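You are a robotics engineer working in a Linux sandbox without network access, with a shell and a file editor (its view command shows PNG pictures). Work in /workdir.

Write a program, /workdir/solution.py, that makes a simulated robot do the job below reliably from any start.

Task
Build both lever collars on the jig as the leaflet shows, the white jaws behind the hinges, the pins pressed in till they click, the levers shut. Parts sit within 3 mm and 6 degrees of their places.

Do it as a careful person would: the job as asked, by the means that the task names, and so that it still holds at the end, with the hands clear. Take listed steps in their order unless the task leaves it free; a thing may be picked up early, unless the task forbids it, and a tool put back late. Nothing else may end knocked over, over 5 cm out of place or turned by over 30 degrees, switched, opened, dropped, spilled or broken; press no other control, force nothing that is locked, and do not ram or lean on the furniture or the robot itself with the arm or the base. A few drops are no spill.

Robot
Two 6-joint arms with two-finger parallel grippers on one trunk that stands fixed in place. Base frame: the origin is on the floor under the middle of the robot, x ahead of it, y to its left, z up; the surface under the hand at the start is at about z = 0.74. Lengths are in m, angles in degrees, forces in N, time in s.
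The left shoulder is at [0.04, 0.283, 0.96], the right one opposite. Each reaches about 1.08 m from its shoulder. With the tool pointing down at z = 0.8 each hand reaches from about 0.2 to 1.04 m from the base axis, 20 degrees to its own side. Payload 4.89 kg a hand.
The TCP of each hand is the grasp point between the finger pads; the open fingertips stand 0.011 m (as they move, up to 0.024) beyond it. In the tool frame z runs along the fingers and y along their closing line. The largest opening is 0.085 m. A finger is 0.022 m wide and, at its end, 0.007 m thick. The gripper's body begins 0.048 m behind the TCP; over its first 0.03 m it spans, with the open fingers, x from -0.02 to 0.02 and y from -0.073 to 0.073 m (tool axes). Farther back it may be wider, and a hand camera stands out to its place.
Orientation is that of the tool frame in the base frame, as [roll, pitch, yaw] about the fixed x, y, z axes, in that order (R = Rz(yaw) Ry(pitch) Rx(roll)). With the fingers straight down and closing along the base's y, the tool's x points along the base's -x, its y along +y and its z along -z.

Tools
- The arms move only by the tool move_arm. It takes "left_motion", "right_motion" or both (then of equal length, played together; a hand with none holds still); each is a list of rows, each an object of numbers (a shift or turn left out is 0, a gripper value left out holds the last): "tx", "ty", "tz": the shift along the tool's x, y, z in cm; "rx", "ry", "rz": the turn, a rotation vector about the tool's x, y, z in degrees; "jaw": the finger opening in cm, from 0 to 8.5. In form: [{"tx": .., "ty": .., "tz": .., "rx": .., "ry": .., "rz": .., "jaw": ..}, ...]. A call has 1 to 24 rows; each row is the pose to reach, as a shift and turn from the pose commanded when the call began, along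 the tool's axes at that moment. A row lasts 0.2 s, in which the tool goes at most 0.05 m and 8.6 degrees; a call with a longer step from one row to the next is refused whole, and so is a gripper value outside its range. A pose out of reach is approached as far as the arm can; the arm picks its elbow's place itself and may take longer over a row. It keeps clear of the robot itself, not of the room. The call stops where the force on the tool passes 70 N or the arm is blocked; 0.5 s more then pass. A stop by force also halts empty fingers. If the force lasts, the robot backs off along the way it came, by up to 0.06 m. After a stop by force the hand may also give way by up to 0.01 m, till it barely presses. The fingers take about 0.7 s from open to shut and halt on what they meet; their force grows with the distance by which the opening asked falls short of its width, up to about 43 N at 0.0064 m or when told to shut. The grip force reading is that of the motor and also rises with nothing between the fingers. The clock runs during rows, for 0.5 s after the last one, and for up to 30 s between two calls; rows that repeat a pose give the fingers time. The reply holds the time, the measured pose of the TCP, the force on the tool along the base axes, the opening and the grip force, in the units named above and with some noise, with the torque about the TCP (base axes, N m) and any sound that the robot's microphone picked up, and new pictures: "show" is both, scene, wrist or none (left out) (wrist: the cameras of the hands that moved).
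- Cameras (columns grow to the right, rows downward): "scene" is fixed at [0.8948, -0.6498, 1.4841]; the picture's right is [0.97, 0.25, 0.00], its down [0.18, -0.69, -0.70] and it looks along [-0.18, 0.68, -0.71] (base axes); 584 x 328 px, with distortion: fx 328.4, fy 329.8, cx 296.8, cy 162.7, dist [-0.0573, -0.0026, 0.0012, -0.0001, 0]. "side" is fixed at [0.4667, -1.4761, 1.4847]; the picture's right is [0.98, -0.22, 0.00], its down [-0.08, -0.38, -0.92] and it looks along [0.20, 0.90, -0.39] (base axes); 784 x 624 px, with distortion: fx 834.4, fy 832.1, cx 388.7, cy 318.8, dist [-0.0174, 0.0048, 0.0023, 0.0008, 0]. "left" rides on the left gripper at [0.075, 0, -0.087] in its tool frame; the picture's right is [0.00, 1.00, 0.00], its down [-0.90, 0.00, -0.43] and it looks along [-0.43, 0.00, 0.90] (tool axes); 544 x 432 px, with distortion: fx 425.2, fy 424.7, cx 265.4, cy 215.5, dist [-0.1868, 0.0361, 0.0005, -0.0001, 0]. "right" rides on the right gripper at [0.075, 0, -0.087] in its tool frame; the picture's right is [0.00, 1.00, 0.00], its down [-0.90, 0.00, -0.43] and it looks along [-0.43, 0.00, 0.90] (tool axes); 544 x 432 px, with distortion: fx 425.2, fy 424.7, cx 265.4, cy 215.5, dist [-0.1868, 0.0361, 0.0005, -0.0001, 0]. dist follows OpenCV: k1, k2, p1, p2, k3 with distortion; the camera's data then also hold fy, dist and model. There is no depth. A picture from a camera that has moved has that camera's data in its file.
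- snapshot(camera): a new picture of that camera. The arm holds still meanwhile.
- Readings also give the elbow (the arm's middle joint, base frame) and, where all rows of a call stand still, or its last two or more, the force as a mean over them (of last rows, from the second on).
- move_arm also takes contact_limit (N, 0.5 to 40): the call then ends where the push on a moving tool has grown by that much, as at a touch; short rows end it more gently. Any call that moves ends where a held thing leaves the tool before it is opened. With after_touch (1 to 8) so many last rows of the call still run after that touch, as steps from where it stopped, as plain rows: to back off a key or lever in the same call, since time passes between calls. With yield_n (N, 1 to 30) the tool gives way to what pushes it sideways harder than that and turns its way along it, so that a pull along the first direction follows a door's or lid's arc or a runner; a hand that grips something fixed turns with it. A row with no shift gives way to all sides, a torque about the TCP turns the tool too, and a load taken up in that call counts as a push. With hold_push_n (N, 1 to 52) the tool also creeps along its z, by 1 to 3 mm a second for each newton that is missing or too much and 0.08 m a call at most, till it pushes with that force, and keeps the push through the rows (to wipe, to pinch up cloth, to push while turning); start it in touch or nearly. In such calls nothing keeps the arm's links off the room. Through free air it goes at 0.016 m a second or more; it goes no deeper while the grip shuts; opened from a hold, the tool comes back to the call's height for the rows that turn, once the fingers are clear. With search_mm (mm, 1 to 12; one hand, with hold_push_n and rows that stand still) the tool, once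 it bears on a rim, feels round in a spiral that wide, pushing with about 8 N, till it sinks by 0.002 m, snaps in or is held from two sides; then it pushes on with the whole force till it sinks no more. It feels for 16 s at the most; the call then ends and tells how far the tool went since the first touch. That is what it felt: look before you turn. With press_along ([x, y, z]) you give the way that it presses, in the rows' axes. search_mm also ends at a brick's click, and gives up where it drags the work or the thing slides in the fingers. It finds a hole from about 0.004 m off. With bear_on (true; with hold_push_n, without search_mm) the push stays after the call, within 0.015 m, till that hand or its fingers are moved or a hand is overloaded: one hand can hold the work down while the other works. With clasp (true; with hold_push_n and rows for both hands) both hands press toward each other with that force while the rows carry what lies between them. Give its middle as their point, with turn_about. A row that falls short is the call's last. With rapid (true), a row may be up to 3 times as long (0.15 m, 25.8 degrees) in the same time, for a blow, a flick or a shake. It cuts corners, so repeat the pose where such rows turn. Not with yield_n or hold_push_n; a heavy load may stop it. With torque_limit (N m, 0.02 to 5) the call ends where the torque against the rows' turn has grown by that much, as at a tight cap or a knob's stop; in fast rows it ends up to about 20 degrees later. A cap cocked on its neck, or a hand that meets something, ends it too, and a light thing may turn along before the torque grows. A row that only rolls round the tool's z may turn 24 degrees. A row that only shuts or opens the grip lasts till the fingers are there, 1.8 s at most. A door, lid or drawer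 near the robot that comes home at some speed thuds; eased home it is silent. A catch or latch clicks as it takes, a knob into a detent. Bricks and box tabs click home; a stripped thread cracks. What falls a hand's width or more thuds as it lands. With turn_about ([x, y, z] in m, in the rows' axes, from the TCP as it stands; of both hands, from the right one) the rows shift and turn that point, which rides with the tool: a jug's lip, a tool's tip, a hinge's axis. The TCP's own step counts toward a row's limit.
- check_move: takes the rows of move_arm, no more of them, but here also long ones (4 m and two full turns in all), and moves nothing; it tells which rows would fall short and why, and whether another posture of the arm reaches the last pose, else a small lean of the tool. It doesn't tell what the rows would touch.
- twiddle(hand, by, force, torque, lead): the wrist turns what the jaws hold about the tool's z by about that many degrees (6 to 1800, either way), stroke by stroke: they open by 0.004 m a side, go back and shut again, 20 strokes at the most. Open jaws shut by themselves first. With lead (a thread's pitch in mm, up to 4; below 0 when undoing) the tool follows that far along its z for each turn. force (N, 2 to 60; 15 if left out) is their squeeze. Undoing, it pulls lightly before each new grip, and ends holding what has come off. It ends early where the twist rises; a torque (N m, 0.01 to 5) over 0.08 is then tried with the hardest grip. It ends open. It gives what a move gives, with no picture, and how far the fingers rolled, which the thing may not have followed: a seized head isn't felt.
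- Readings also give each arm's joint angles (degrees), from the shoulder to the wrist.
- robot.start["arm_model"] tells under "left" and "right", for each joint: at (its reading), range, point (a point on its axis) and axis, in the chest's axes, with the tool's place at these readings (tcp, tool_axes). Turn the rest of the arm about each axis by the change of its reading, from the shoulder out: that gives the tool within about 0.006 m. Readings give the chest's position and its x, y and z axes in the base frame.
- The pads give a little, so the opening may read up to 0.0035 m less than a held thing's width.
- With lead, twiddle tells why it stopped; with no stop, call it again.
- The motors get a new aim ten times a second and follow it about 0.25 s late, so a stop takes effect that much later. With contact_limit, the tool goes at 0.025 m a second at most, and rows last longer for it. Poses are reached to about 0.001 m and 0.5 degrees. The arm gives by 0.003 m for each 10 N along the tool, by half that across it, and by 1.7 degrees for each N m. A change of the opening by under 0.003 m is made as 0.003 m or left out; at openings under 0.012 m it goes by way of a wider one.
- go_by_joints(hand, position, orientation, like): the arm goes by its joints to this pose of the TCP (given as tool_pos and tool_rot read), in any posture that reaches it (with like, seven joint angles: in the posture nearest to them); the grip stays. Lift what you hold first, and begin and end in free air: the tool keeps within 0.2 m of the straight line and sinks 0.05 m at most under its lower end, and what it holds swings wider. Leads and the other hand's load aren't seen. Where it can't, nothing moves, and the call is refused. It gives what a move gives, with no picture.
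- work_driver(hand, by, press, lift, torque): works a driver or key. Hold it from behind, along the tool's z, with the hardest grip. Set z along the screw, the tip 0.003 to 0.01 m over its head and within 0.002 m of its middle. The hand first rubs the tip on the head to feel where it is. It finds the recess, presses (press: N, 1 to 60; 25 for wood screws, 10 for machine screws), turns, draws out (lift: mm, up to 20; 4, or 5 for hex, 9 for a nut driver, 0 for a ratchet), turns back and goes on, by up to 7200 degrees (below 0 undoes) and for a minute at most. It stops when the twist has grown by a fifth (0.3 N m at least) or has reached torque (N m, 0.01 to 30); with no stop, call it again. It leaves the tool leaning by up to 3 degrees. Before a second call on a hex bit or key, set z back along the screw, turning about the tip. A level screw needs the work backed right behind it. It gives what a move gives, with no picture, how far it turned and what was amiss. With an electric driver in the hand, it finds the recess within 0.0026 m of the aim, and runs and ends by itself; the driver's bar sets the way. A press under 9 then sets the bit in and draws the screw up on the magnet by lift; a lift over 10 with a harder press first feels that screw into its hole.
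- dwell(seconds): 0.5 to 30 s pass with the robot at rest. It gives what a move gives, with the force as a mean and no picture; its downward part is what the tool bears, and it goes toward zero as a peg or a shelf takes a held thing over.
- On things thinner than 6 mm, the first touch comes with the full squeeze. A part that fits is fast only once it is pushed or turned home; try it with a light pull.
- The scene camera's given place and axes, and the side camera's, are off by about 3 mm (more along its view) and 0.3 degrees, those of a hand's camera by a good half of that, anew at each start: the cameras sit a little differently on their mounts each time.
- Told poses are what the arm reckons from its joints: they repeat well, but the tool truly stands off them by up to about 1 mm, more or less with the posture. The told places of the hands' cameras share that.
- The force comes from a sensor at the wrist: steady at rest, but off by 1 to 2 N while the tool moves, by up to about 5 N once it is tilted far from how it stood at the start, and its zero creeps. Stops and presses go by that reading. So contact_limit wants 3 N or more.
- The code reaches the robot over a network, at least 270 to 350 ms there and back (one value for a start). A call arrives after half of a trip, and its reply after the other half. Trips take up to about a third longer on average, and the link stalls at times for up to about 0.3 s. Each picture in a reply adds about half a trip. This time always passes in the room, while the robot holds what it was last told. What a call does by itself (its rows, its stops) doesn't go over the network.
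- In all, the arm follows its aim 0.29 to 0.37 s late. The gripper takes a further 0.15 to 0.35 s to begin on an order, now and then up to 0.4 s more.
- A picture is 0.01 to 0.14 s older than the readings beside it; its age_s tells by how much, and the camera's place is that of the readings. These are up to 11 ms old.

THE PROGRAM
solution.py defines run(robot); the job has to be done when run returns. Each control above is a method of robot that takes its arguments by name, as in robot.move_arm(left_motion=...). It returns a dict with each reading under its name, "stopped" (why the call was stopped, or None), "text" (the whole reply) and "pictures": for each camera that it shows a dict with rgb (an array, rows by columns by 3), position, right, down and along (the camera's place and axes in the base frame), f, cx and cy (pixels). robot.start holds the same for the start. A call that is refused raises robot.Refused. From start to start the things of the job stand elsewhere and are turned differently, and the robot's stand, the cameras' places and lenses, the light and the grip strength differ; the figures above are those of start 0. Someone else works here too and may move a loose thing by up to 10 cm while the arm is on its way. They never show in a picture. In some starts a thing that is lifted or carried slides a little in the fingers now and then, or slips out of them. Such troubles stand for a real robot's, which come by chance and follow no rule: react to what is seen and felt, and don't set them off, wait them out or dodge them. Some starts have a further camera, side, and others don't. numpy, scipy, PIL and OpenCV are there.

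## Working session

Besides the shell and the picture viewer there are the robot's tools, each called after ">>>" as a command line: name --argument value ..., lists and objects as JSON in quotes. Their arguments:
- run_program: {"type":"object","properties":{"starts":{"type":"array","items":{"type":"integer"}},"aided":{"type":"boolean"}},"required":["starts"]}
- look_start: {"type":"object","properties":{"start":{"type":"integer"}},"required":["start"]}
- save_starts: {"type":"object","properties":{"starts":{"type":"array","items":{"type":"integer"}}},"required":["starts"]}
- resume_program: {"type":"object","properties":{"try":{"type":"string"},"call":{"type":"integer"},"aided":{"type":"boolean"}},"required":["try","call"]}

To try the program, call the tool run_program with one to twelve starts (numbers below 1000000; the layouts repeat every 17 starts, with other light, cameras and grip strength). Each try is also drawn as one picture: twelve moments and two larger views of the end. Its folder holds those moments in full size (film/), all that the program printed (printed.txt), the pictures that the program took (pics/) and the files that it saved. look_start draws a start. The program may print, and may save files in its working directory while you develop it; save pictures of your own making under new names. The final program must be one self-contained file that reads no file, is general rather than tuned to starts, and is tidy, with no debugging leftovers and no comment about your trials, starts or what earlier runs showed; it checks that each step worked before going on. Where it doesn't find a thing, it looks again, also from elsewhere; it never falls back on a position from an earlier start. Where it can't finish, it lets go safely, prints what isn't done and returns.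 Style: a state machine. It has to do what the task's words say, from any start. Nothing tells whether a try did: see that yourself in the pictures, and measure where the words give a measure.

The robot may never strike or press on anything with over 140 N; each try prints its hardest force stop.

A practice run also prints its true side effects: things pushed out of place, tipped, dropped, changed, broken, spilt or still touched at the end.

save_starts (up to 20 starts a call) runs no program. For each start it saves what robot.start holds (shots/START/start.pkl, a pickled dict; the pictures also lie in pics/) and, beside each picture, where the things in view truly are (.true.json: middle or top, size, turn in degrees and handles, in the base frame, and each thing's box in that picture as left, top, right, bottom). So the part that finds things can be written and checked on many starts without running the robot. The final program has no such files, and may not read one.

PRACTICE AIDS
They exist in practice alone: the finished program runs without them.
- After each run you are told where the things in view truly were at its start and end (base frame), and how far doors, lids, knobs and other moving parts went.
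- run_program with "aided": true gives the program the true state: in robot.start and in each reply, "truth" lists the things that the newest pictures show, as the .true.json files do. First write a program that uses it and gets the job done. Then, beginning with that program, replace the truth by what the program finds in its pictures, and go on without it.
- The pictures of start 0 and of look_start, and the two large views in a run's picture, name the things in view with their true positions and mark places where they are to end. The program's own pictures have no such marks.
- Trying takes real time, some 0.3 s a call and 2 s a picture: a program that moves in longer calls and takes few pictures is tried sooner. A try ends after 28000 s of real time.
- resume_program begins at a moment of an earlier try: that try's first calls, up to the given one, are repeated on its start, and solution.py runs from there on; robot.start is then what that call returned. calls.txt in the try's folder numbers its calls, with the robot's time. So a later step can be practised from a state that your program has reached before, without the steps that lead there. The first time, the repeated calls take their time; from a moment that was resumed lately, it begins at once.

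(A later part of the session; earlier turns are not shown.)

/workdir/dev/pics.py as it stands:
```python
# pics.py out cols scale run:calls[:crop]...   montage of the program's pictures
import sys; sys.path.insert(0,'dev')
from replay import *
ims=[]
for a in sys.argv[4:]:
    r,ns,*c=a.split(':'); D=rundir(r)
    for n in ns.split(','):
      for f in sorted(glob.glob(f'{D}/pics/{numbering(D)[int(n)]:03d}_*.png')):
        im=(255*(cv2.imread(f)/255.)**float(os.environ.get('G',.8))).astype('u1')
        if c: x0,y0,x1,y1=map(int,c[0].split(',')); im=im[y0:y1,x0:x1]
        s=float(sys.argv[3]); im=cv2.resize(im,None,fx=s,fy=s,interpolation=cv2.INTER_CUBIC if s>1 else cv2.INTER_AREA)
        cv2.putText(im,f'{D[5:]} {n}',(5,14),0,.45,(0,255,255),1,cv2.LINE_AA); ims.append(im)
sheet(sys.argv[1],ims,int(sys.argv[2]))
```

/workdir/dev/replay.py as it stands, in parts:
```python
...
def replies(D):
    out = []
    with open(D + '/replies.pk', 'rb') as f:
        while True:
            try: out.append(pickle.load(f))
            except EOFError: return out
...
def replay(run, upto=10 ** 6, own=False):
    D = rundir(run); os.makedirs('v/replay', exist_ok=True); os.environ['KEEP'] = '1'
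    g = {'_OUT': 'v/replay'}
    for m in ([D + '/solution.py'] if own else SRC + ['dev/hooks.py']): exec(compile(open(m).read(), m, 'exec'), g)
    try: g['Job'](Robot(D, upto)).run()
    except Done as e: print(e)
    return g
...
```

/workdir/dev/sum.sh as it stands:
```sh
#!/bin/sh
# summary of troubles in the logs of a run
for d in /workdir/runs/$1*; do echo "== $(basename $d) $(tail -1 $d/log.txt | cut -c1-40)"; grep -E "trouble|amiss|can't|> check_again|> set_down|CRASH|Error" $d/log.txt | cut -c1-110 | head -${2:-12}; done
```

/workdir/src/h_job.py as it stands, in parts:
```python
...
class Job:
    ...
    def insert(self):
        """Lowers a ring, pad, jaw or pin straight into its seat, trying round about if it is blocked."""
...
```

>>> run_program --starts '[53,54,56,57,58,59,60,62,63,65,66,67]' --aided true

```text
start 53: the program ran to its end; ended at 951 s after 402 calls; force stops 0; side effects: none; picture: runs/016_start53/film.png
truly, at the start (base frame, m): collar ring middle [0.661, 0.16, 0.77], turned 14.0 degrees; clamp jaw middle [0.629, -0.24, 0.767], turned 0.0 degrees; rubber pad middle [0.629, -0.29, 0.767], turned 0.0 degrees; rubber pad middle [0.629, -0.34, 0.767], turned 0.0 degrees; rubber pad middle [0.629, -0.39, 0.767], turned 0.0 degrees; cam lever middle [0.785, 0.105, 0.764], turned -64.0 degrees; collar ring middle [0.598, 0.282, 0.77], turned 85.0 degrees; clamp jaw middle [0.689, -0.34, 0.767], turned 0.0 degrees; rubber pad middle [0.689, -0.39, 0.767], turned 0.0 degrees; rubber pad middle [0.689, -0.24, 0.767], turned 0.0 degrees; rubber pad middle [0.689, -0.29, 0.767], turned 0.0 degrees; cam lever middle [0.77, 0.255, 0.764], turned 143.0 degrees; hinge pin middle [0.765, -0.27, 0.774], turned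 -90.0 degrees; hinge pin middle [0.765, -0.34, 0.774], turned -90.0 degrees; collar jig middle [0.677, -0.07, 0.762], turned -90.0 degrees; collar board middle [0.715, -0.07, 0.761], turned -90.0 degrees
truly, at the end (base frame, m): collar ring middle [0.677, -0.005, 0.784], turned 180.0 degrees; clamp jaw middle [0.658, -0.005, 0.786], turned 179.0 degrees; rubber pad middle [0.685, 0.024, 0.786], turned 90.0 degrees; rubber pad middle [0.713, -0.119, 0.786], turned 0.0 degrees; rubber pad middle [0.684, -0.091, 0.786], turned 90.0 degrees; cam lever middle [0.653, -0.03, 0.784], turned -180.0 degrees; collar ring middle [0.676, -0.12, 0.784], turned -180.0 degrees; clamp jaw middle [0.656, -0.12, 0.786], turned -180.0 degrees; rubber pad middle [0.685, -0.148, 0.786], turned -90.0 degrees; rubber pad middle [0.714, -0.004, 0.786], turned 0.0 degrees; rubber pad middle [0.685, -0.033, 0.786], turned -90.0 degrees; cam lever middle [0.653, -0.145, 0.784], turned -179.0 degrees; hinge pin middle [0.639, -0.004, 0.789], turned 165.0 degrees; hinge pin middle [0.638, -0.12, 0.789], turned 165.0 degrees; collar jig middle [0.677, -0.07, 0.762], turned -90.0 degrees; collar board middle [0.715, -0.07, 0.761], turned -90.0 degrees
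both collars are built

start 54: the program ran to its end; ended at 875 s after 382 calls; force stops 0; side effects: none; picture: runs/016_start54/film.png
truly, at the start (base frame, m): collar ring middle [0.747, 0.12, 0.77], turned 180.0 degrees; clamp jaw middle [0.729, -0.24, 0.767], turned 0.0 degrees; rubber pad middle [0.729, -0.29, 0.767], turned 0.0 degrees; rubber pad middle [0.729, -0.34, 0.767], turned 0.0 degrees; rubber pad middle [0.729, -0.39, 0.767], turned 0.0 degrees; cam lever middle [0.885, 0.11, 0.764], turned 180.0 degrees; collar ring middle [0.7, 0.282, 0.77], turned -47.0 degrees; clamp jaw middle [0.789, -0.34, 0.767], turned 0.0 degrees; rubber pad middle [0.789, -0.39, 0.767], turned 0.0 degrees; rubber pad middle [0.789, -0.24, 0.767], turned 0.0 degrees; rubber pad middle [0.789, -0.29, 0.767], turned 0.0 degrees; cam lever middle [0.885, 0.232, 0.764], turned 11.0 degrees; hinge pin middle [0.865, -0.27, 0.774], turned -90.0 degrees; hinge pin middle [0.865, -0.34, 0.774], turned -90.0 degrees; collar jig middle [0.777, -0.07, 0.762], turned -90.0 degrees; collar board middle [0.815, -0.07, 0.761], turned -90.0 degrees
truly, at the end (base frame, m): collar ring middle [0.777, -0.005, 0.784], turned -180.0 degrees; clamp jaw middle [0.758, -0.005, 0.786], turned -179.0 degrees; rubber pad middle [0.785, 0.023, 0.786], turned 90.0 degrees; rubber pad middle [0.814, -0.12, 0.786], turned 0.0 degrees; rubber pad middle [0.785, -0.092, 0.786], turned 90.0 degrees; cam lever middle [0.753, -0.146, 0.784], turned -180.0 degrees; collar ring middle [0.777, -0.12, 0.784], turned -180.0 degrees; clamp jaw middle [0.757, -0.12, 0.786], turned -180.0 degrees; rubber pad middle [0.785, -0.149, 0.786], turned -90.0 degrees; rubber pad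 middle [0.814, -0.005, 0.786], turned 0.0 degrees; rubber pad middle [0.786, -0.034, 0.786], turned -90.0 degrees; cam lever middle [0.753, -0.031, 0.784], turned -180.0 degrees; hinge pin middle [0.739, -0.006, 0.789], turned 166.0 degrees; hinge pin middle [0.739, -0.12, 0.789], turned 165.0 degrees; spray bottle trigger middle [0.312, -0.702, 0.985], turned to -0.0 degrees (shut 0.0, open 20.0)
truly, parts that move: spray bottle trigger turns from 0 (shut) to 20 (open) degrees: -0 at the start, -0 to -0 on the way, -0 at the end
both collars are built

start 56: the program ran to its end; ended at 1029 s after 417 calls; force stops 0; side effects: none; picture: runs/016_start56/film.png
truly, at the start (base frame, m): collar ring middle [0.797, 0.17, 0.77], turned 180.0 degrees; clamp jaw middle [0.779, -0.19, 0.767], turned 0.0 degrees; rubber pad middle [0.779, -0.24, 0.767], turned 0.0 degrees; rubber pad middle [0.779, -0.29, 0.767], turned 0.0 degrees; rubber pad middle [0.779, -0.34, 0.767], turned 0.0 degrees; cam lever middle [0.935, 0.16, 0.764], turned 180.0 degrees; collar ring middle [0.795, 0.349, 0.768], turned 179.0 degrees; clamp jaw middle [0.839, -0.29, 0.767], turned 0.0 degrees; rubber pad middle [0.839, -0.34, 0.767], turned 0.0 degrees; rubber pad middle [0.839, -0.19, 0.767], turned 0.0 degrees; rubber pad middle [0.839, -0.24, 0.767], turned 0.0 degrees; cam lever middle [0.946, 0.277, 0.764], turned -26.0 degrees; hinge pin middle [0.915, -0.22, 0.774], turned -90.0 degrees; hinge pin middle [0.915, -0.29, 0.774], turned -90.0 degrees; collar jig middle [0.827, -0.02, 0.762], turned -90.0 degrees; collar board middle [0.865, -0.02, 0.761], turned -90.0 degrees
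truly, at the end (base frame, m): collar ring middle [0.826, 0.044, 0.784], turned -179.0 degrees; clamp jaw middle [0.806, 0.044, 0.786], turned -179.0 degrees; rubber pad middle [0.834, 0.073, 0.786], turned 90.0 degrees; rubber pad middle [0.863, -0.07, 0.786], turned 0.0 degrees; rubber pad middle [0.834, -0.042, 0.786], turned 90.0 degrees; cam lever middle [0.802, -0.095, 0.784], turned 180.0 degrees; collar ring middle [0.826, -0.07, 0.784], turned -180.0 degrees; clamp jaw middle [0.807, -0.07, 0.786], turned -180.0 degrees; rubber pad middle [0.834, -0.099, 0.786], turned -90.0 degrees; rubber pad middle [0.863, 0.045, 0.786], turned -1.0 degrees; rubber pad middle [0.834, 0.016, 0.786], turned -89.0 degrees; cam lever middle [0.802, 0.019, 0.784], turned -180.0 degrees; hinge pin middle [0.788, 0.044, 0.789], turned 165.0 degrees; hinge pin middle [0.788, -0.07, 0.789], turned 165.0 degrees
both collars are built

start 57: the program ran to its end; ended at 960 s after 406 calls; force stops 0; side effects: none; picture: runs/016_start57/film.png
truly, at the start (base frame, m): collar ring middle [0.732, 0.22, 0.77], turned -2.0 degrees; clamp jaw middle [0.679, -0.19, 0.767], turned 0.0 degrees; rubber pad middle [0.679, -0.24, 0.767], turned 0.0 degrees; rubber pad middle [0.679, -0.29, 0.767], turned 0.0 degrees; rubber pad middle [0.679, -0.34, 0.767], turned 0.0 degrees; cam lever middle [0.835, 0.16, 0.764], turned -180.0 degrees; collar ring middle [0.673, 0.352, 0.767], turned 145.0 degrees; clamp jaw middle [0.739, -0.29, 0.767], turned 0.0 degrees; rubber pad middle [0.739, -0.34, 0.767], turned 0.0 degrees; rubber pad middle [0.739, -0.19, 0.767], turned 0.0 degrees; rubber pad middle [0.739, -0.24, 0.767], turned 0.0 degrees; cam lever middle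 [0.834, 0.235, 0.764], turned 92.0 degrees; hinge pin middle [0.815, -0.22, 0.774], turned -90.0 degrees; hinge pin middle [0.825, -0.279, 0.757], turned 6.0 degrees; collar jig middle [0.727, -0.02, 0.762], turned -90.0 degrees; collar board middle [0.765, -0.02, 0.761], turned -90.0 degrees
truly, at the end (base frame, m): collar ring middle [0.727, 0.045, 0.784], turned 180.0 degrees; clamp jaw middle [0.707, 0.045, 0.786], turned 180.0 degrees; rubber pad middle [0.736, 0.074, 0.786], turned 90.0 degrees; rubber pad middle [0.763, -0.07, 0.786], turned -1.0 degrees; rubber pad middle [0.735, -0.041, 0.786], turned 89.0 degrees; cam lever middle [0.704, 0.02, 0.784], turned -180.0 degrees; collar ring middle [0.726, -0.07, 0.784], turned 179.0 degrees; clamp jaw middle [0.706, -0.07, 0.786], turned 179.0 degrees; rubber pad middle [0.734, -0.098, 0.786], turned -91.0 degrees; rubber pad middle [0.764, 0.045, 0.786], turned -1.0 degrees; rubber pad middle [0.735, 0.016, 0.786], turned -90.0 degrees; cam lever middle [0.702, -0.094, 0.784], turned 180.0 degrees; hinge pin middle [0.689, 0.045, 0.789], turned 163.0 degrees; hinge pin middle [0.688, -0.069, 0.789], turned 157.0 degrees; spray bottle trigger middle [0.262, -0.652, 0.985], turned to -0.0 degrees (shut 0.0, open 20.0)
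truly, parts that move: spray bottle trigger turns from 0 (shut) to 20 (open) degrees: -0 at the start, -0 to -0 on the way, -0 at the end
both collars are built

start 58: the program ran to its end; ended at 1287 s after 526 calls; force stops 0; side effects: none; picture: runs/016_start58/film.png
truly, at the start (base frame, m): collar ring middle [0.747, 0.17, 0.77], turned 180.0 degrees; clamp jaw middle [0.729, -0.19, 0.767], turned 0.0 degrees; rubber pad middle [0.729, -0.24, 0.767], turned 0.0 degrees; rubber pad middle [0.729, -0.29, 0.767], turned 0.0 degrees; rubber pad middle [0.729, -0.34, 0.767], turned 0.0 degrees; cam lever middle [0.885, 0.16, 0.764], turned 180.0 degrees; collar ring middle [0.753, 0.299, 0.77], turned 3.0 degrees; clamp jaw middle [0.789, -0.29, 0.767], turned 0.0 degrees; rubber pad middle [0.789, -0.34, 0.767], turned 0.0 degrees; rubber pad middle [0.789, -0.19, 0.767], turned 0.0 degrees; rubber pad middle [0.789, -0.24, 0.767], turned 0.0 degrees; cam lever middle [0.879, 0.373, 0.75], turned -64.0 degrees; hinge pin middle [0.872, -0.239, 0.757], turned -79.0 degrees; hinge pin middle [0.865, -0.29, 0.774], turned -90.0 degrees; collar jig middle [0.777, -0.02, 0.762], turned -90.0 degrees; collar board middle [0.815, -0.02, 0.761], turned -90.0 degrees
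truly, at the end (base frame, m): collar ring middle [0.777, 0.045, 0.784], turned -179.0 degrees; clamp jaw middle [0.757, 0.044, 0.786], turned -178.0 degrees; rubber pad middle [0.784, 0.073, 0.786], turned 91.0 degrees; rubber pad middle [0.813, -0.07, 0.786], turned 0.0 degrees; rubber pad middle [0.786, -0.042, 0.786], turned 90.0 degrees; cam lever middle [0.753, 0.019, 0.784], turned -179.0 degrees; collar ring middle [0.776, -0.071, 0.784], turned -180.0 degrees; clamp jaw middle [0.756, -0.07, 0.786], turned -180.0 degrees; rubber pad middle [0.785, -0.099, 0.786], turned -90.0 degrees; rubber pad middle [0.814, 0.045, 0.786], turned 1.0 degrees; rubber pad middle [0.785, 0.016, 0.786], turned -89.0 degrees; cam lever middle [0.752, -0.096, 0.784], turned 180.0 degrees; hinge pin middle [0.738, -0.071, 0.789], turned -162.0 degrees; hinge pin middle [0.739, 0.044, 0.789], turned 165.0 degrees
both collars are built

start 59: the program ran to its end; ended at 980 s after 400 calls; force stops 0; side effects: none; picture: runs/016_start59/film.png
truly, at the start (base frame, m): collar ring middle [0.804, 0.316, 0.765], turned 4.0 degrees; clamp jaw middle [0.679, -0.24, 0.767], turned 0.0 degrees; rubber pad middle [0.679, -0.29, 0.767], turned 0.0 degrees; rubber pad middle [0.679, -0.34, 0.767], turned 0.0 degrees; rubber pad middle [0.679, -0.39, 0.767], turned 0.0 degrees; cam lever middle [0.823, 0.106, 0.764], turned -109.0 degrees; collar ring middle [0.668, 0.309, 0.767], turned -68.0 degrees; clamp jaw middle [0.739, -0.34, 0.767], turned 0.0 degrees; rubber pad middle [0.739, -0.39, 0.767], turned 0.0 degrees; rubber pad middle [0.739, -0.24, 0.767], turned 0.0 degrees; rubber pad middle [0.739, -0.29, 0.767], turned 0.0 degrees; cam lever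 middle [0.835, 0.21, 0.764], turned 180.0 degrees; hinge pin middle [0.815, -0.27, 0.774], turned -90.0 degrees; hinge pin middle [0.815, -0.34, 0.774], turned -90.0 degrees; collar jig middle [0.727, -0.07, 0.762], turned -90.0 degrees; collar board middle [0.765, -0.07, 0.761], turned -90.0 degrees
truly, at the end (base frame, m): collar ring middle [0.727, -0.12, 0.784], turned 180.0 degrees; clamp jaw middle [0.707, -0.006, 0.786], turned 180.0 degrees; rubber pad middle [0.736, 0.024, 0.786], turned 90.0 degrees; rubber pad middle [0.764, -0.12, 0.786], turned 0.0 degrees; rubber pad middle [0.735, -0.091, 0.786], turned 90.0 degrees; cam lever middle [0.703, -0.03, 0.784], turned -180.0 degrees; collar ring middle [0.727, -0.005, 0.784], turned 180.0 degrees; clamp jaw middle [0.707, -0.12, 0.786], turned 180.0 degrees; rubber pad middle [0.735, -0.149, 0.786], turned -90.0 degrees; rubber pad middle [0.764, -0.005, 0.786], turned 0.0 degrees; rubber pad middle [0.735, -0.034, 0.786], turned -90.0 degrees; cam lever middle [0.703, -0.145, 0.784], turned 180.0 degrees; hinge pin middle [0.689, -0.005, 0.789], turned 161.0 degrees; hinge pin middle [0.689, -0.12, 0.789], turned 161.0 degrees; spray bottle trigger middle [0.262, -0.702, 0.985], turned to -0.0 degrees (shut 0.0, open 20.0); collar jig middle [0.727, -0.07, 0.762], turned -90.0 degrees
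truly, parts that move: spray bottle trigger turns from 0 (shut) to 20 (open) degrees: -0 at the start, -0 to -0 on the way, -0 at the end
both collars are built

start 60: the program ran to its end; ended at 994 s after 433 calls; force stops 0; side effects: none; picture: runs/016_start60/film.png
truly, at the start (base frame, m): collar ring middle [0.697, 0.12, 0.77], turned 180.0 degrees; clamp jaw middle [0.679, -0.24, 0.767], turned 0.0 degrees; rubber pad middle [0.679, -0.29, 0.767], turned 0.0 degrees; rubber pad middle [0.679, -0.34, 0.767], turned 0.0 degrees; rubber pad middle [0.679, -0.39, 0.767], turned 0.0 degrees; cam lever middle [0.835, 0.11, 0.764], turned 180.0 degrees; collar ring middle [0.711, 0.327, 0.765], turned 106.0 degrees; clamp jaw middle [0.739, -0.34, 0.767], turned 0.0 degrees; rubber pad middle [0.739, -0.39, 0.767], turned 0.0 degrees; rubber pad middle [0.739, -0.24, 0.767], turned 0.0 degrees; rubber pad middle [0.739, -0.29, 0.767], turned 0.0 degrees; cam lever middle [0.835, 0.21, 0.764], turned 180.0 degrees; hinge pin middle [0.811, -0.251, 0.757], turned -128.0 degrees; hinge pin middle [0.815, -0.34, 0.774], turned -90.0 degrees; collar jig middle [0.727, -0.07, 0.762], turned -90.0 degrees; collar board middle [0.765, -0.07, 0.761], turned -90.0 degrees
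truly, at the end (base frame, m): collar ring middle [0.727, -0.005, 0.784], turned 180.0 degrees; clamp jaw middle [0.707, -0.005, 0.786], turned 178.0 degrees; rubber pad middle [0.736, 0.023, 0.786], turned 89.0 degrees; rubber pad middle [0.763, -0.12, 0.786], turned 1.0 degrees; rubber pad middle [0.734, -0.092, 0.786], turned 90.0 degrees; cam lever middle [0.703, -0.03, 0.784], turned 180.0 degrees; collar ring middle [0.726, -0.12, 0.784], turned -180.0 degrees; clamp jaw middle [0.706, -0.12, 0.786], turned -180.0 degrees; rubber pad middle [0.735, -0.149, 0.786], turned -90.0 degrees; rubber pad middle [0.764, -0.005, 0.786], turned 0.0 degrees; rubber pad middle [0.735, -0.034, 0.786], turned -91.0 degrees; cam lever middle [0.702, -0.145, 0.784], turned -180.0 degrees; hinge pin middle [0.688, -0.12, 0.789], turned 160.0 degrees; hinge pin middle [0.689, -0.005, 0.789], turned 164.0 degrees; spray bottle trigger middle [0.262, -0.702, 0.985], turned to -0.0 degrees (shut 0.0, open 20.0); collar jig middle [0.727, -0.07, 0.762], turned -90.0 degrees
truly, parts that move: spray bottle trigger turns from 0 (shut) to 20 (open) degrees: -0 at the start, -0 to -0 on the way, -0 at the end
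both collars are built

start 62: the program ran to its end; ended at 1016 s after 433 calls; force stops 0; side effects: none; picture: runs/016_start62/film.png
truly, at the start (base frame, m): collar ring middle [0.697, 0.17, 0.77], turned 180.0 degrees; clamp jaw middle [0.679, -0.19, 0.767], turned 0.0 degrees; rubber pad middle [0.679, -0.24, 0.767], turned 0.0 degrees; rubber pad middle [0.679, -0.29, 0.767], turned 0.0 degrees; rubber pad middle [0.679, -0.34, 0.767], turned 0.0 degrees; cam lever middle [0.835, 0.16, 0.764], turned 180.0 degrees; collar ring middle [0.668, 0.361, 0.766], turned -164.0 degrees; clamp jaw middle [0.739, -0.29, 0.767], turned 0.0 degrees; rubber pad middle [0.739, -0.34, 0.767], turned 0.0 degrees; rubber pad middle [0.739, -0.19, 0.767], turned 0.0 degrees; rubber pad middle [0.739, -0.24, 0.767], turned 0.0 degrees; cam lever middle [0.832, 0.3, 0.764], turned 75.0 degrees; hinge pin middle [0.815, -0.22, 0.774], turned -90.0 degrees; hinge pin middle [0.811, -0.273, 0.757], turned -173.0 degrees; collar jig middle [0.727, -0.02, 0.762], turned -90.0 degrees
truly, at the end (base frame, m): collar ring middle [0.726, 0.045, 0.784], turned -180.0 degrees; clamp jaw middle [0.706, 0.044, 0.786], turned -180.0 degrees; rubber pad middle [0.735, 0.073, 0.786], turned 91.0 degrees; rubber pad middle [0.763, -0.07, 0.786], turned 0.0 degrees; rubber pad middle [0.735, -0.042, 0.786], turned 90.0 degrees; cam lever middle [0.703, 0.02, 0.784], turned -179.0 degrees; collar ring middle [0.726, -0.07, 0.784], turned -180.0 degrees; clamp jaw middle [0.706, -0.071, 0.786], turned -180.0 degrees; rubber pad middle [0.735, -0.099, 0.786], turned -90.0 degrees; rubber pad middle [0.763, 0.045, 0.786], turned 0.0 degrees; rubber pad middle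 [0.735, 0.016, 0.786], turned -90.0 degrees; cam lever middle [0.702, -0.096, 0.784], turned -180.0 degrees; hinge pin middle [0.688, 0.045, 0.789], turned 166.0 degrees; hinge pin middle [0.688, -0.071, 0.789], turned -138.0 degrees; spray bottle trigger middle [0.262, -0.652, 0.985], turned to -0.0 degrees (shut 0.0, open 20.0)
truly, parts that move: spray bottle trigger turns from 0 (shut) to 20 (open) degrees: -0 at the start, -0 to -0 on the way, -0 at the end
both collars are built

start 63: the program ran to its end; ended at 1272 s after 495 calls; force stops 0; side effects: none; picture: runs/016_start63/film.png
truly, at the start (base frame, m): collar ring middle [0.746, 0.07, 0.77], turned -180.0 degrees; clamp jaw middle [0.729, -0.29, 0.767], turned 0.0 degrees; rubber pad middle [0.729, -0.34, 0.767], turned 0.0 degrees; rubber pad middle [0.729, -0.39, 0.767], turned 0.0 degrees; rubber pad middle [0.729, -0.44, 0.767], turned 0.0 degrees; cam lever middle [0.86, 0.075, 0.764], turned -125.0 degrees; collar ring middle [0.698, 0.182, 0.77], turned -61.0 degrees; clamp jaw middle [0.789, -0.39, 0.767], turned 0.0 degrees; rubber pad middle [0.789, -0.44, 0.767], turned 0.0 degrees; rubber pad middle [0.789, -0.29, 0.767], turned 0.0 degrees; rubber pad middle [0.789, -0.34, 0.767], turned 0.0 degrees; cam lever middle [0.886, 0.221, 0.764], turned 150.0 degrees; hinge pin middle [0.865, -0.32, 0.774], turned -90.0 degrees; hinge pin middle [0.876, -0.403, 0.757], turned -32.0 degrees; collar jig middle [0.777, -0.12, 0.762], turned -90.0 degrees; collar board middle [0.815, -0.12, 0.761], turned -90.0 degrees
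truly, at the end (base frame, m): collar ring middle [0.777, -0.055, 0.784], turned -180.0 degrees; clamp jaw middle [0.757, -0.055, 0.786], turned -180.0 degrees; rubber pad middle [0.785, -0.027, 0.786], turned 90.0 degrees; rubber pad middle [0.813, -0.17, 0.786], turned 0.0 degrees; rubber pad middle [0.784, -0.141, 0.786], turned 90.0 degrees; cam lever middle [0.748, -0.197, 0.784], turned 168.0 degrees; collar ring middle [0.776, -0.17, 0.784], turned -180.0 degrees; clamp jaw middle [0.756, -0.169, 0.786], turned 180.0 degrees; rubber pad middle [0.784, -0.198, 0.786], turned -89.0 degrees; rubber pad middle [0.814, -0.055, 0.786], turned 0.0 degrees; rubber pad middle [0.786, -0.084, 0.786], turned -90.0 degrees; cam lever middle [0.754, -0.08, 0.784], turned -180.0 degrees; hinge pin middle [0.739, -0.055, 0.789], turned 165.0 degrees; hinge pin middle [0.741, -0.165, 0.817], turned -136.0 degrees; collar jig middle [0.777, -0.12, 0.762], turned -90.0 degrees
not done: pin of ring 2, shutting the lever of ring 2

start 65: the program ran to its end; ended at 1247 s after 510 calls; force stops 0; side effects: none; picture: runs/016_start65/film.png
truly, at the start (base frame, m): collar ring middle [0.77, 0.078, 0.77], turned 87.0 degrees; clamp jaw middle [0.779, -0.29, 0.767], turned 0.0 degrees; rubber pad middle [0.779, -0.34, 0.767], turned 0.0 degrees; rubber pad middle [0.779, -0.39, 0.767], turned 0.0 degrees; rubber pad middle [0.779, -0.44, 0.767], turned 0.0 degrees; cam lever middle [0.916, 0.062, 0.764], turned -19.0 degrees; collar ring middle [0.946, 0.153, 0.77], turned 179.0 degrees; clamp jaw middle [0.839, -0.39, 0.767], turned 0.0 degrees; rubber pad middle [0.839, -0.44, 0.767], turned 0.0 degrees; rubber pad middle [0.839, -0.29,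 0.767], turned 0.0 degrees; rubber pad middle [0.839, -0.34, 0.767], turned 0.0 degrees; cam lever middle [0.924, 0.264, 0.746], turned 179.0 degrees; hinge pin middle [0.915, -0.32, 0.774], turned -90.0 degrees; hinge pin middle [0.915, -0.39, 0.774], turned -90.0 degrees; spray bottle trigger middle [0.362, -0.752, 0.985], turned to -0.0 degrees (shut 0.0, open 20.0)
truly, at the end (base frame, m): collar ring middle [0.826, -0.054, 0.784], turned 180.0 degrees; clamp jaw middle [0.806, -0.055, 0.786], turned 180.0 degrees; rubber pad middle [0.835, -0.026, 0.786], turned 90.0 degrees; rubber pad middle [0.864, -0.171, 0.786], turned -3.0 degrees; rubber pad middle [0.836, -0.141, 0.786], turned 87.0 degrees; cam lever middle [0.803, -0.079, 0.784], turned -180.0 degrees; collar ring middle [0.827, -0.169, 0.784], turned 177.0 degrees; clamp jaw middle [0.807, -0.168, 0.786], turned 177.0 degrees; rubber pad middle [0.833, -0.199, 0.786], turned -93.0 degrees; rubber pad middle [0.864, -0.054, 0.786], turned 0.0 degrees; rubber pad middle [0.835, -0.083, 0.786], turned -90.0 degrees; cam lever middle [0.802, -0.193, 0.784], turned 177.0 degrees; hinge pin middle [0.788, -0.054, 0.789], turned 165.0 degrees; hinge pin middle [0.789, -0.168, 0.789], turned 162.0 degrees; spray bottle trigger middle [0.362, -0.752, 0.985], turned to -0.0 degrees (shut 0.0, open 20.0)
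truly, parts that move: spray bottle trigger turns from 0 (shut) to 20 (open) degrees: -0 at the start, -0 to -0 on the way, -0 at the end
both collars are built

start 66: the program ran to its end; ended at 1156 s after 468 calls; force stops 0; side effects: none; picture: runs/016_start66/film.png
truly, at the start (base frame, m): collar ring middle [0.688, 0.132, 0.77], turned -53.0 degrees; clamp jaw middle [0.729, -0.24, 0.767], turned 0.0 degrees; rubber pad middle [0.729, -0.29, 0.767], turned 0.0 degrees; rubber pad middle [0.729, -0.34, 0.767], turned 0.0 degrees; rubber pad middle [0.729, -0.39, 0.767], turned 0.0 degrees; cam lever middle [0.871, 0.122, 0.764], turned 75.0 degrees; collar ring middle [0.87, 0.325, 0.765], turned 76.0 degrees; clamp jaw middle [0.789, -0.34, 0.767], turned 0.0 degrees; rubber pad middle [0.789, -0.39, 0.767], turned 0.0 degrees; rubber pad middle [0.789, -0.24, 0.767], turned 0.0 degrees; rubber pad middle [0.789, -0.29, 0.767], turned 0.0 degrees; cam lever middle [0.868, 0.21, 0.764], turned 55.0 degrees; hinge pin middle [0.877, -0.251, 0.757], turned 88.0 degrees; hinge pin middle [0.865, -0.34, 0.774], turned -90.0 degrees; spray bottle trigger middle [0.312, -0.702, 0.985], turned to -0.0 degrees (shut 0.0, open 20.0)
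truly, at the end (base frame, m): collar ring middle [0.776, -0.005, 0.784], turned -179.0 degrees; clamp jaw middle [0.756, -0.005, 0.787], turned -179.0 degrees; rubber pad middle [0.784, 0.024, 0.786], turned 91.0 degrees; rubber pad middle [0.814, -0.119, 0.786], turned 1.0 degrees; rubber pad middle [0.785, -0.092, 0.786], turned 91.0 degrees; cam lever middle [0.753, -0.03, 0.784], turned -180.0 degrees; collar ring middle [0.777, -0.12, 0.784], turned -179.0 degrees; clamp jaw middle [0.757, -0.12, 0.786], turned -179.0 degrees; rubber pad middle [0.785, -0.149, 0.786], turned -89.0 degrees; rubber pad middle [0.813, -0.004, 0.786], turned 0.0 degrees; rubber pad middle [0.785, -0.033, 0.786], turned -89.0 degrees; cam lever middle [0.753, -0.146, 0.784], turned -179.0 degrees; hinge pin middle [0.739, -0.121, 0.789], turned -160.0 degrees; hinge pin middle [0.738, -0.005, 0.789], turned 166.0 degrees; spray bottle trigger middle [0.312, -0.702, 0.985], turned to -0.0 degrees (shut 0.0, open 20.0)
truly, parts that move: spray bottle trigger turns from 0 (shut) to 20 (open) degrees: -0 at the start, -0 to -0 on the way, -0 at the end
both collars are built

start 67: the program ran to its end; ended at 1196 s after 481 calls; force stops 0; side effects: none; picture: runs/016_start67/film.png
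truly, at the start (base frame, m): collar ring middle [0.647, 0.17, 0.77], turned 180.0 degrees; clamp jaw middle [0.629, -0.19, 0.767], turned 0.0 degrees; rubber pad middle [0.629, -0.24, 0.767], turned 0.0 degrees; rubber pad middle [0.629, -0.29, 0.767], turned 0.0 degrees; rubber pad middle [0.629, -0.34, 0.767], turned 0.0 degrees; cam lever middle [0.79, 0.149, 0.764], turned 14.0 degrees; collar ring middle [0.647, 0.353, 0.768], turned -63.0 degrees; clamp jaw middle [0.689, -0.29, 0.767], turned 0.0 degrees; rubber pad middle [0.689, -0.34, 0.767], turned 0.0 degrees; rubber pad middle [0.689, -0.19, 0.767], turned 0.0 degrees; rubber pad middle [0.689, -0.24, 0.767], turned 0.0 degrees; cam lever middle [0.779, 0.244, 0.764], turned 83.0 degrees; hinge pin middle [0.768, -0.207, 0.757], turned 87.0 degrees; hinge pin middle [0.778, -0.28, 0.757], turned -155.0 degrees; collar jig middle [0.677, -0.02, 0.762], turned -90.0 degrees; collar board middle [0.715, -0.02, 0.761], turned -90.0 degrees
truly, at the end (base frame, m): collar ring middle [0.676, 0.045, 0.784], turned 180.0 degrees; clamp jaw middle [0.656, 0.045, 0.786], turned -180.0 degrees; rubber pad middle [0.684, 0.074, 0.786], turned 89.0 degrees; rubber pad middle [0.713, -0.07, 0.786], turned -2.0 degrees; rubber pad middle [0.685, -0.041, 0.786], turned 88.0 degrees; cam lever middle [0.652, 0.02, 0.784], turned -180.0 degrees; collar ring middle [0.676, -0.07, 0.784], turned 178.0 degrees; clamp jaw middle [0.656, -0.068, 0.786], turned 178.0 degrees; rubber pad middle [0.684, -0.098, 0.786], turned -92.0 degrees; rubber pad middle [0.713, 0.046, 0.786], turned 0.0 degrees; rubber pad middle [0.685, 0.016, 0.786], turned -90.0 degrees; cam lever middle [0.652, -0.094, 0.784], turned 178.0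 degrees; hinge pin middle [0.638, -0.068, 0.789], turned 129.0 degrees; hinge pin middle [0.638, 0.045, 0.789], turned 153.0 degrees; spray bottle trigger middle [0.212, -0.652, 0.985], turned to -0.0 degrees (shut 0.0, open 20.0)
truly, parts that move: spray bottle trigger turns from 0 (shut) to 20 (open) degrees: -0 at the start, -0 to -0 on the way, -0 at the end
both collars are built
```

```bash
cd /workdir; dev/sum.sh 016 14
```

```text
== 016_start53 [402] cpu 130.1
[264] ## trouble: the fingers missed the lever
== 016_start54 [382] cpu 133.6
== 016_start56 [417] cpu 156.6
[314] > set_down t784
== 016_start57 [406] cpu 138.7
== 016_start58 [526] cpu 210.2
[234] ## trouble: the pad has left the fingers
[302] ## trouble: the pad has left the fingers
[319] > set_down t816
[381] > set_down t948
[397] > set_down t984
[400] ## trouble: the lever has left the fingers
[462] > set_down t1139
== 016_start59 [400] cpu 145.7
== 016_start60 [433] cpu 132.5
[356] > set_down t811
[358] ## trouble: the pin has left the fingers
== 016_start62 [433] cpu 147.5
[349] > set_down t818
[350] ## trouble: the pin has left the fingers
[368] > set_down t866
== 016_start63 [495] cpu 266.1
[298] > set_down t672
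[385] > check_again t841
[389] ## trouble: the pin is not in its seat
[470] ## a pin can't be found
== 016_start65 [510] cpu 205.0
[61] ## trouble: the ring has left the fingers
[95] ## trouble: the ring has left the fingers
[321] > set_down t815
[366] > set_down t916
[382] > set_down t950
== 016_start66 [468] cpu 172.3
[191] ## trouble: the pad has left the fingers
[329] ## trouble: the fingers missed the lever
[396] > set_down t980
== 016_start67 [481] cpu 193.3
[85] ## trouble: the ring has left the fingers
[262] ## trouble: the pad has left the fingers
[263] > check_again t674
[267] ## trouble: the pad is not in its seat
[376] ## trouble: the fingers missed the pin
[417] > set_down t1043
```

```bash
cd /workdir; awk '/step: pin of ring 2/{f=1} f' runs/016_start63/log.txt | head -62 | cut -c1-190; sed -n '372,390p' runs/016_start63/trace.txt | cut -c1-200
```

```text
[351] ## step: pin of ring 2
[351] > plan t777
[351]   leg right cost 8.4 grip 0 part [ 889.2 -383.6  755.8] y-126.2 t84.3 lean 46 roll 71 via None cpu 0.1
[351] > approach t777
[355]     sight pin b0.68 e0.70 c0.98 n47 d[ 0.  -0.4 -0.   0.3] T:[0.4 1.3 0.9] yaw -93.9 tilt 84/84
[355] > pick t787
[359] > insert t795
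[364]     sight jig b0.77 e0.77 c0.54 n218 d[0.5 0.  1.1 0. ] T:[-0.   0.6  0.2] yaw 90.0 tilt 0/0
[364]     sight ring b0.64 e0.80 c0.89 n166 d[ 0.3 -0.1  0.8  0.3] T:[ 0.8 -0.1  0.6] yaw 0.7 tilt 0/0
[364]     sight pin* b0.75 e0.75 c1.00 n34 d[-0.4  1.8 -3.1 -0. ] T:[ 0.4  1.6 -3.1] yaw -123.5 tilt 2/1
[364]     sight pin* b0.79 e0.79 c1.00 n33 d[-0.4  1.6 -4.9  0. ] T:[ 0.3  1.6 -4.8] yaw -123.5 tilt 1/1
[364]     sight pin* b0.74 e0.74 c1.00 n31 d[-0.3  1.1 -6.9 -0. ] T:[ 0.4  1.5 -6.8] yaw -123.5 tilt 0/1
[364]     sight pin* b0.73 e0.73 c1.00 n32 d[-0.1  0.7 -8.8  0. ] T:[ 0.5  1.4 -8.7] yaw -123.5 tilt 1/1
[366]     feel True err [ 0.1  0.1 30.8  0.1  0.1 -0.3] F[ 0.8 -0.8  1.6]
[368]     sight jig b0.77 e0.77 c0.48 n209 d[-0.2  0.1  1.2  0. ] T:[-0.2  0.7  0.3] yaw 90.0 tilt 0/0
[368]     sight ring b0.60 e0.86 c0.84 n195 d[-0.1 -0.1  1.1 -0.1] T:[ 0.6 -0.1  0.9] yaw 0.6 tilt 0/0
[368]     sight pin* b0.76 e0.76 c1.00 n35 d[-0.2  0.7  0.4 -0. ] T:[-0.1  2.4 -4.2] yaw -124.1 tilt 1/2
[368]     sight pin* b0.85 e0.85 c1.00 n36 d[-0.2  0.6 -0.3  0. ] T:[-0.1  2.5 -5. ] yaw -124.1 tilt 1/2
[368]     sight pin* b0.80 e0.80 c1.00 n33 d[ 0.  -0.2 -2.9 -0. ] T:[-0.1  2.2 -7.6] yaw -124.1 tilt 1/2
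[368]     sight pin* b0.66 e0.66 c1.00 n32 d[ 0.1 -0.7 -5.9  0. ] T:[ -0.1   2.1 -10.6] yaw -124.1 tilt 2/2
[370]     feel True err [ 0.4 -1.  30.3 -0.3 -0.  -0.1] F[ 1.3 -1.   2. ]
[373]     feel True err [ 0.8  0.1 30.2  0.1  0.2  0.4] F[ 0.8 -0.5  1. ]
[376]     feel True err [ 0.3  1.  30.3 -0.3 -0.  -0.2] F[ 0.7 -1.1  0.6]
[379]     feel True err [-1.5 -0.2 30.1  0.1  0.2 -0.1] F[ 1.1 -0.4  1.3]
[382]     feel True err [ 0.8 -1.4 24.   0.2 -0.2  0.2] F[ 1.1 -0.2  1.1]
[383] > check t837
[385]     sight jig b0.79 e0.79 c0.57 n322 d[-0.1 -0.2  1.4  0. ] T:[-0.3  0.5  0.5] yaw 90.0 tilt 0/0
[385]     sight ring b0.60 e0.80 c0.86 n253 d[-0.2 -0.2  1.3  0.7] T:[0.3 0.3 1.1] yaw 0.3 tilt 0/0
[385]     sight pin b0.00 e0.00 c0.09 n26 d[  0.5  -2.4 -24.   75.5] T:[ -2.7  -4.9 -28.1] yaw -43.7 tilt 0/18
[385]     sight pin b0.00 e0.00 c0.11 n26 d[  0.5  -2.4 -18.   75.5] T:[ -2.7  -4.9 -22.1] yaw -43.7 tilt 0/18
[385]     sight pin b0.00 e0.02 c0.16 n27 d[  0.6  -2.2 -11.6  75.5] T:[ -2.4  -4.5 -15.6] yaw -43.7 tilt 1/18
[385]     sight pin b0.00 e0.03 c0.16 n26 d[ 0.6 -2.3 -5.6 75.5] T:[-2.5 -4.5 -9.7] yaw -43.7 tilt 1/18
[385]     sight pin b0.00 e0.08 c0.18 n25 d[ 0.7 -2.4  0.3 75.5] T:[-2.2 -4.8 -3.8] yaw -43.7 tilt 1/18
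[385]     sight pin b0.00 e0.12 c0.16 n23 d[ 0.8 -2.5  6.1 75.5] T:[-2.  -5.1  2.1] yaw -43.7 tilt 1/18
[385]   measure pin of ring 2: False err [ 0.5 -2.4 24.   0.2 -0.2 -0.5]
[385] > check_again t841
[389]     sight jig b0.73 e0.73 c0.76 n524 d[0.2 0.9 0.9 0. ] T:[-0.1  1.4  0. ] yaw 90.1 tilt 0/0
[389]     sight ring b0.72 e0.80 c0.95 n836 d[-0.2 -0.3  1.1 -0.1] T:[0.3 1.  0.8] yaw 0.3 tilt 0/0
[389]     sight pin b0.01 e0.13 c0.20 n46 d[  0.7  -1.8 -24.8  75.4] T:[ -2.3  -4.4 -28.9] yaw -43.7 tilt 1/18
[389]     sight pin b0.03 e0.26 c0.32 n50 d[  0.2  -1.6 -15.3  75.4] T:[ -3.2  -4.2 -19.4] yaw -43.7 tilt 1/18
[389]     sight pin b0.02 e0.24 c0.31 n50 d[  0.3  -1.6 -15.   75.4] T:[ -3.2  -4.2 -19.1] yaw -43.7 tilt 1/18
[389]     sight pin b0.04 e0.22 c0.44 n64 d[ 1.1 -1.6 -5.6 75.4] T:[-2.2 -3.9 -9.6] yaw -43.7 tilt 1/18
[389]     sight pin b0.04 e0.22 c0.43 n77 d[ 1.  -1.9  0.7 75.4] T:[-2.1 -4.  -3.3] yaw -43.7 tilt 1/18
[389]     sight pin b0.04 e0.21 c0.41 n81 d[ 1.2 -2.   4.2 75.4] T:[-2.2 -4.   0.2] yaw -43.7 tilt 1/18
[389]   measure pin of ring 2: False err [ 0.5 -1.7 24.   0.2 -0.2 -0.4]
[389] ## trouble: the pin is not in its seat
[389] > recover t852
[390] > locate t855
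[394]   search pin at [ 737.9 -167.4  752.7] cpu 10.8 None
[399]   search pin at [ 737.9 -167.4  752.7] cpu 10.9 None
[404]   search pin at [737.9   2.6 752.7] cpu 10.0 None
[408]   search pin at [ 737.9 -337.4  752.7] cpu 7.9 None
[412]   search pin at [ 885.1 -252.4  752.7] cpu 9.0 None
[417]   search pin at [885.1 -82.4 752.7] cpu 8.7 None
[422]   search pin at [ 735.1 -118.9  752.7] cpu 11.6 None
[426]   search pin at [ 735.5 -318.9  752.7] cpu 12.1 b0.34 [ 720.3 -418.8  755.1] y90.5 t84.3 T:[ -20.9 -231.9  -59.7] yaw -133.5 tilt 84/18
[432]   search pin at [ 720.1 -396.9  757.3] cpu 0.4 None
[436]   search pin at [ 895.1 -118.6  752.7] cpu 8.7 None
[440]   search pin at [ 895.5 -318.6  752.7] cpu 9.1 None
[444]   search pin at [734.7  81.1 752.7] cpu 11.4 None
[449]   search pin at [894.7  81.4 752.7] cpu 2.8 None
[455]   search pin at [ 735.9 -518.9  752.7] cpu 5.4 None
[372] t818.1 r1 p[ 741.6 -184.3  869.4] r[179.7, -35.5, 105.0] F[0.7, -0.8, 0.0] w12.0   
[373] t820.4 r11 p[ 741.7 -184.7  860.1] r[179.7, -35.5, 105.0] F[0.8, -0.5, 1.0] w12.0 {'contact_limit': 5} STOP stopped in row 7 (right hand): the force on the tool changed by as much as was a 
[374] t821.7 r2 p[ 741.6 -184.6  868.9] r[-179.6, -35.4, 104.1] F[0.8, -1.1, -0.4] w12.0   
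[375] t822.9 r1 p[ 742.3 -186.5  868.6] r[179.8, -36.0, 104.4] F[1.0, -0.6, 0.2] w12.0   
[376] t825.1 r11 p[ 742.3 -186.1  860. ] r[179.8, -36.0, 104.4] F[0.7, -1.1, 0.6] w12.0 {'contact_limit': 5} STOP stopped in row 7 (right hand): the force on the tool changed by as much as was a 
[377] t826.4 r2 p[ 742.5 -186.2  868.6] r[179.8, -35.5, 104.5] F[1.0, -0.6, -0.3] w12.0   
[378] t827.5 r1 p[ 743.9 -184.5  869.3] r[179.8, -35.5, 104.5] F[0.0, -0.8, 0.0] w12.0   
[379] t829.9 r12 p[ 743.9 -184.4  860. ] r[179.7, -35.5, 104.5] F[1.1, -0.4, 1.3] w12.0 {'contact_limit': 5} STOP stopped in row 8 (right hand): the force on the tool changed by as much as was a 
[380] t831.2 r2 p[ 744.6 -185.4  868.9] r[-179.7, -36.0, 104.5] F[-0.2, -0.7, -0.3] w12.0   
[381] t832.3 r1 p[ 742.3 -183.2  868.6] r[-179.7, -35.9, 104.5] F[0.8, -1.0, -0.5] w12.0   
[382] t835.2 r11 p[ 742.1 -183.1  853.9] r[-179.8, -35.5, 104.6] F[1.1, -0.2, 1.1] w12.0 {'contact_limit': 5} STOP stopped in row 10 (right hand): the force on the tool changed by as much as was  
[383] t837.1 r1 p[ 742.1 -183.1  853.9] r[-179.8, -35.5, 104.6] F[1.1, -0.1, 0.1] w20.0   
[384] t838.7 r3 p[ 742.4 -183.4  898.8] r[-179.8, -35.4, 104.5] F[1.1, -1.0, -0.7] w20.0   
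[385] t840.6 r1 p[ 742.4 -183.3  898.7] r[-179.8, -35.4, 104.6] F[1.3, -1.1, -0.3] w85.1 {'show': 'wrist'}  
[386] t844.9 r12 p[ 725.9 -159.1  899.7] r[179.9, 14.8, 139.9] F[0.7, 0.3, 0.7] w85.1   
[387] t846.1 r1 p[ 726.  -159.4  900. ] r[179.9, 14.8, 139.9] F[0.4, 0.4, 0.6] w85.1 {'show': 'wrist'}  
[388] t851.4 r20 p[ 735.5 -186.4  900.3] r[-179.8, 15.1, -100.0] F[0.8, 0.7, 0.7] w85.1   
[389] t852.5 r1 p[ 735.6 -186.3  900.4] r[-179.8, 15.0, -100.2] F[1.0, 0.7, 0.5] w85.1 {'show': 'wrist'}  
[390] t854.9 r1 p[ 735.5 -186.3  900.4] r[-179.8, 15.0, -100.2] F[0.8, 0.5, 0.7] w85.1   
```

```bash
cd /workdir; python dev/pics.py v/m.png 3 1.0 016_start63:355,364,368,385,387,389; python - <<'E'
import sys; sys.path.insert(0,'dev')
import replay, numpy as np
R=replay.replies('runs/016_start63')
for n in (355,364,368,385,389):
    for t in R[n][2].get('truth',[]):
        if 'size' in t and t['name'] in('hinge pin','cam lever','collar ring') and t['centre'][1]<-0.13: print(n,t['name'],np.round(np.array(t['centre'])*1000,1),t['yaw'],t['tilt'], R[n][2]['right_tool_pos'])
E
```

```text
355 cam lever [ 748. -196.  784.] 167.0 0 [0.8564, -0.4278, 0.8283]
355 collar ring [ 776. -169.  784.] 179.0 0 [0.8564, -0.4278, 0.8283]
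355 hinge pin [ 876. -403.  757.] -32.0 84 [0.8564, -0.4278, 0.8283]
364 cam lever [ 748. -196.  784.] 167.0 0 [0.7427, -0.1845, 0.8711]
364 collar ring [ 776. -169.  784.] 179.0 0 [0.7427, -0.1845, 0.8711]
364 hinge pin [ 738. -169.  836.] -132.0 1 [0.7427, -0.1845, 0.8711]
368 cam lever [ 748. -196.  784.] 167.0 0 [0.7431, -0.186, 0.8677]
368 collar ring [ 776. -169.  784.] 179.0 0 [0.7431, -0.186, 0.8677]
368 hinge pin [ 739. -172.  832.] -131.0 2 [0.7431, -0.186, 0.8677]
385 cam lever [ 748. -197.  784.] 168.0 0 [0.7424, -0.1833, 0.8987]
385 collar ring [ 776. -170.  784.] -180.0 0 [0.7424, -0.1833, 0.8987]
385 hinge pin [ 741. -165.  817.] -136.0 18 [0.7424, -0.1833, 0.8987]
389 cam lever [ 748. -197.  784.] 168.0 0 [0.7356, -0.1863, 0.9004]
389 collar ring [ 776. -170.  784.] -180.0 0 [0.7356, -0.1863, 0.9004]
389 hinge pin [ 741. -165.  817.] -136.0 18 [0.7356, -0.1863, 0.9004]
```

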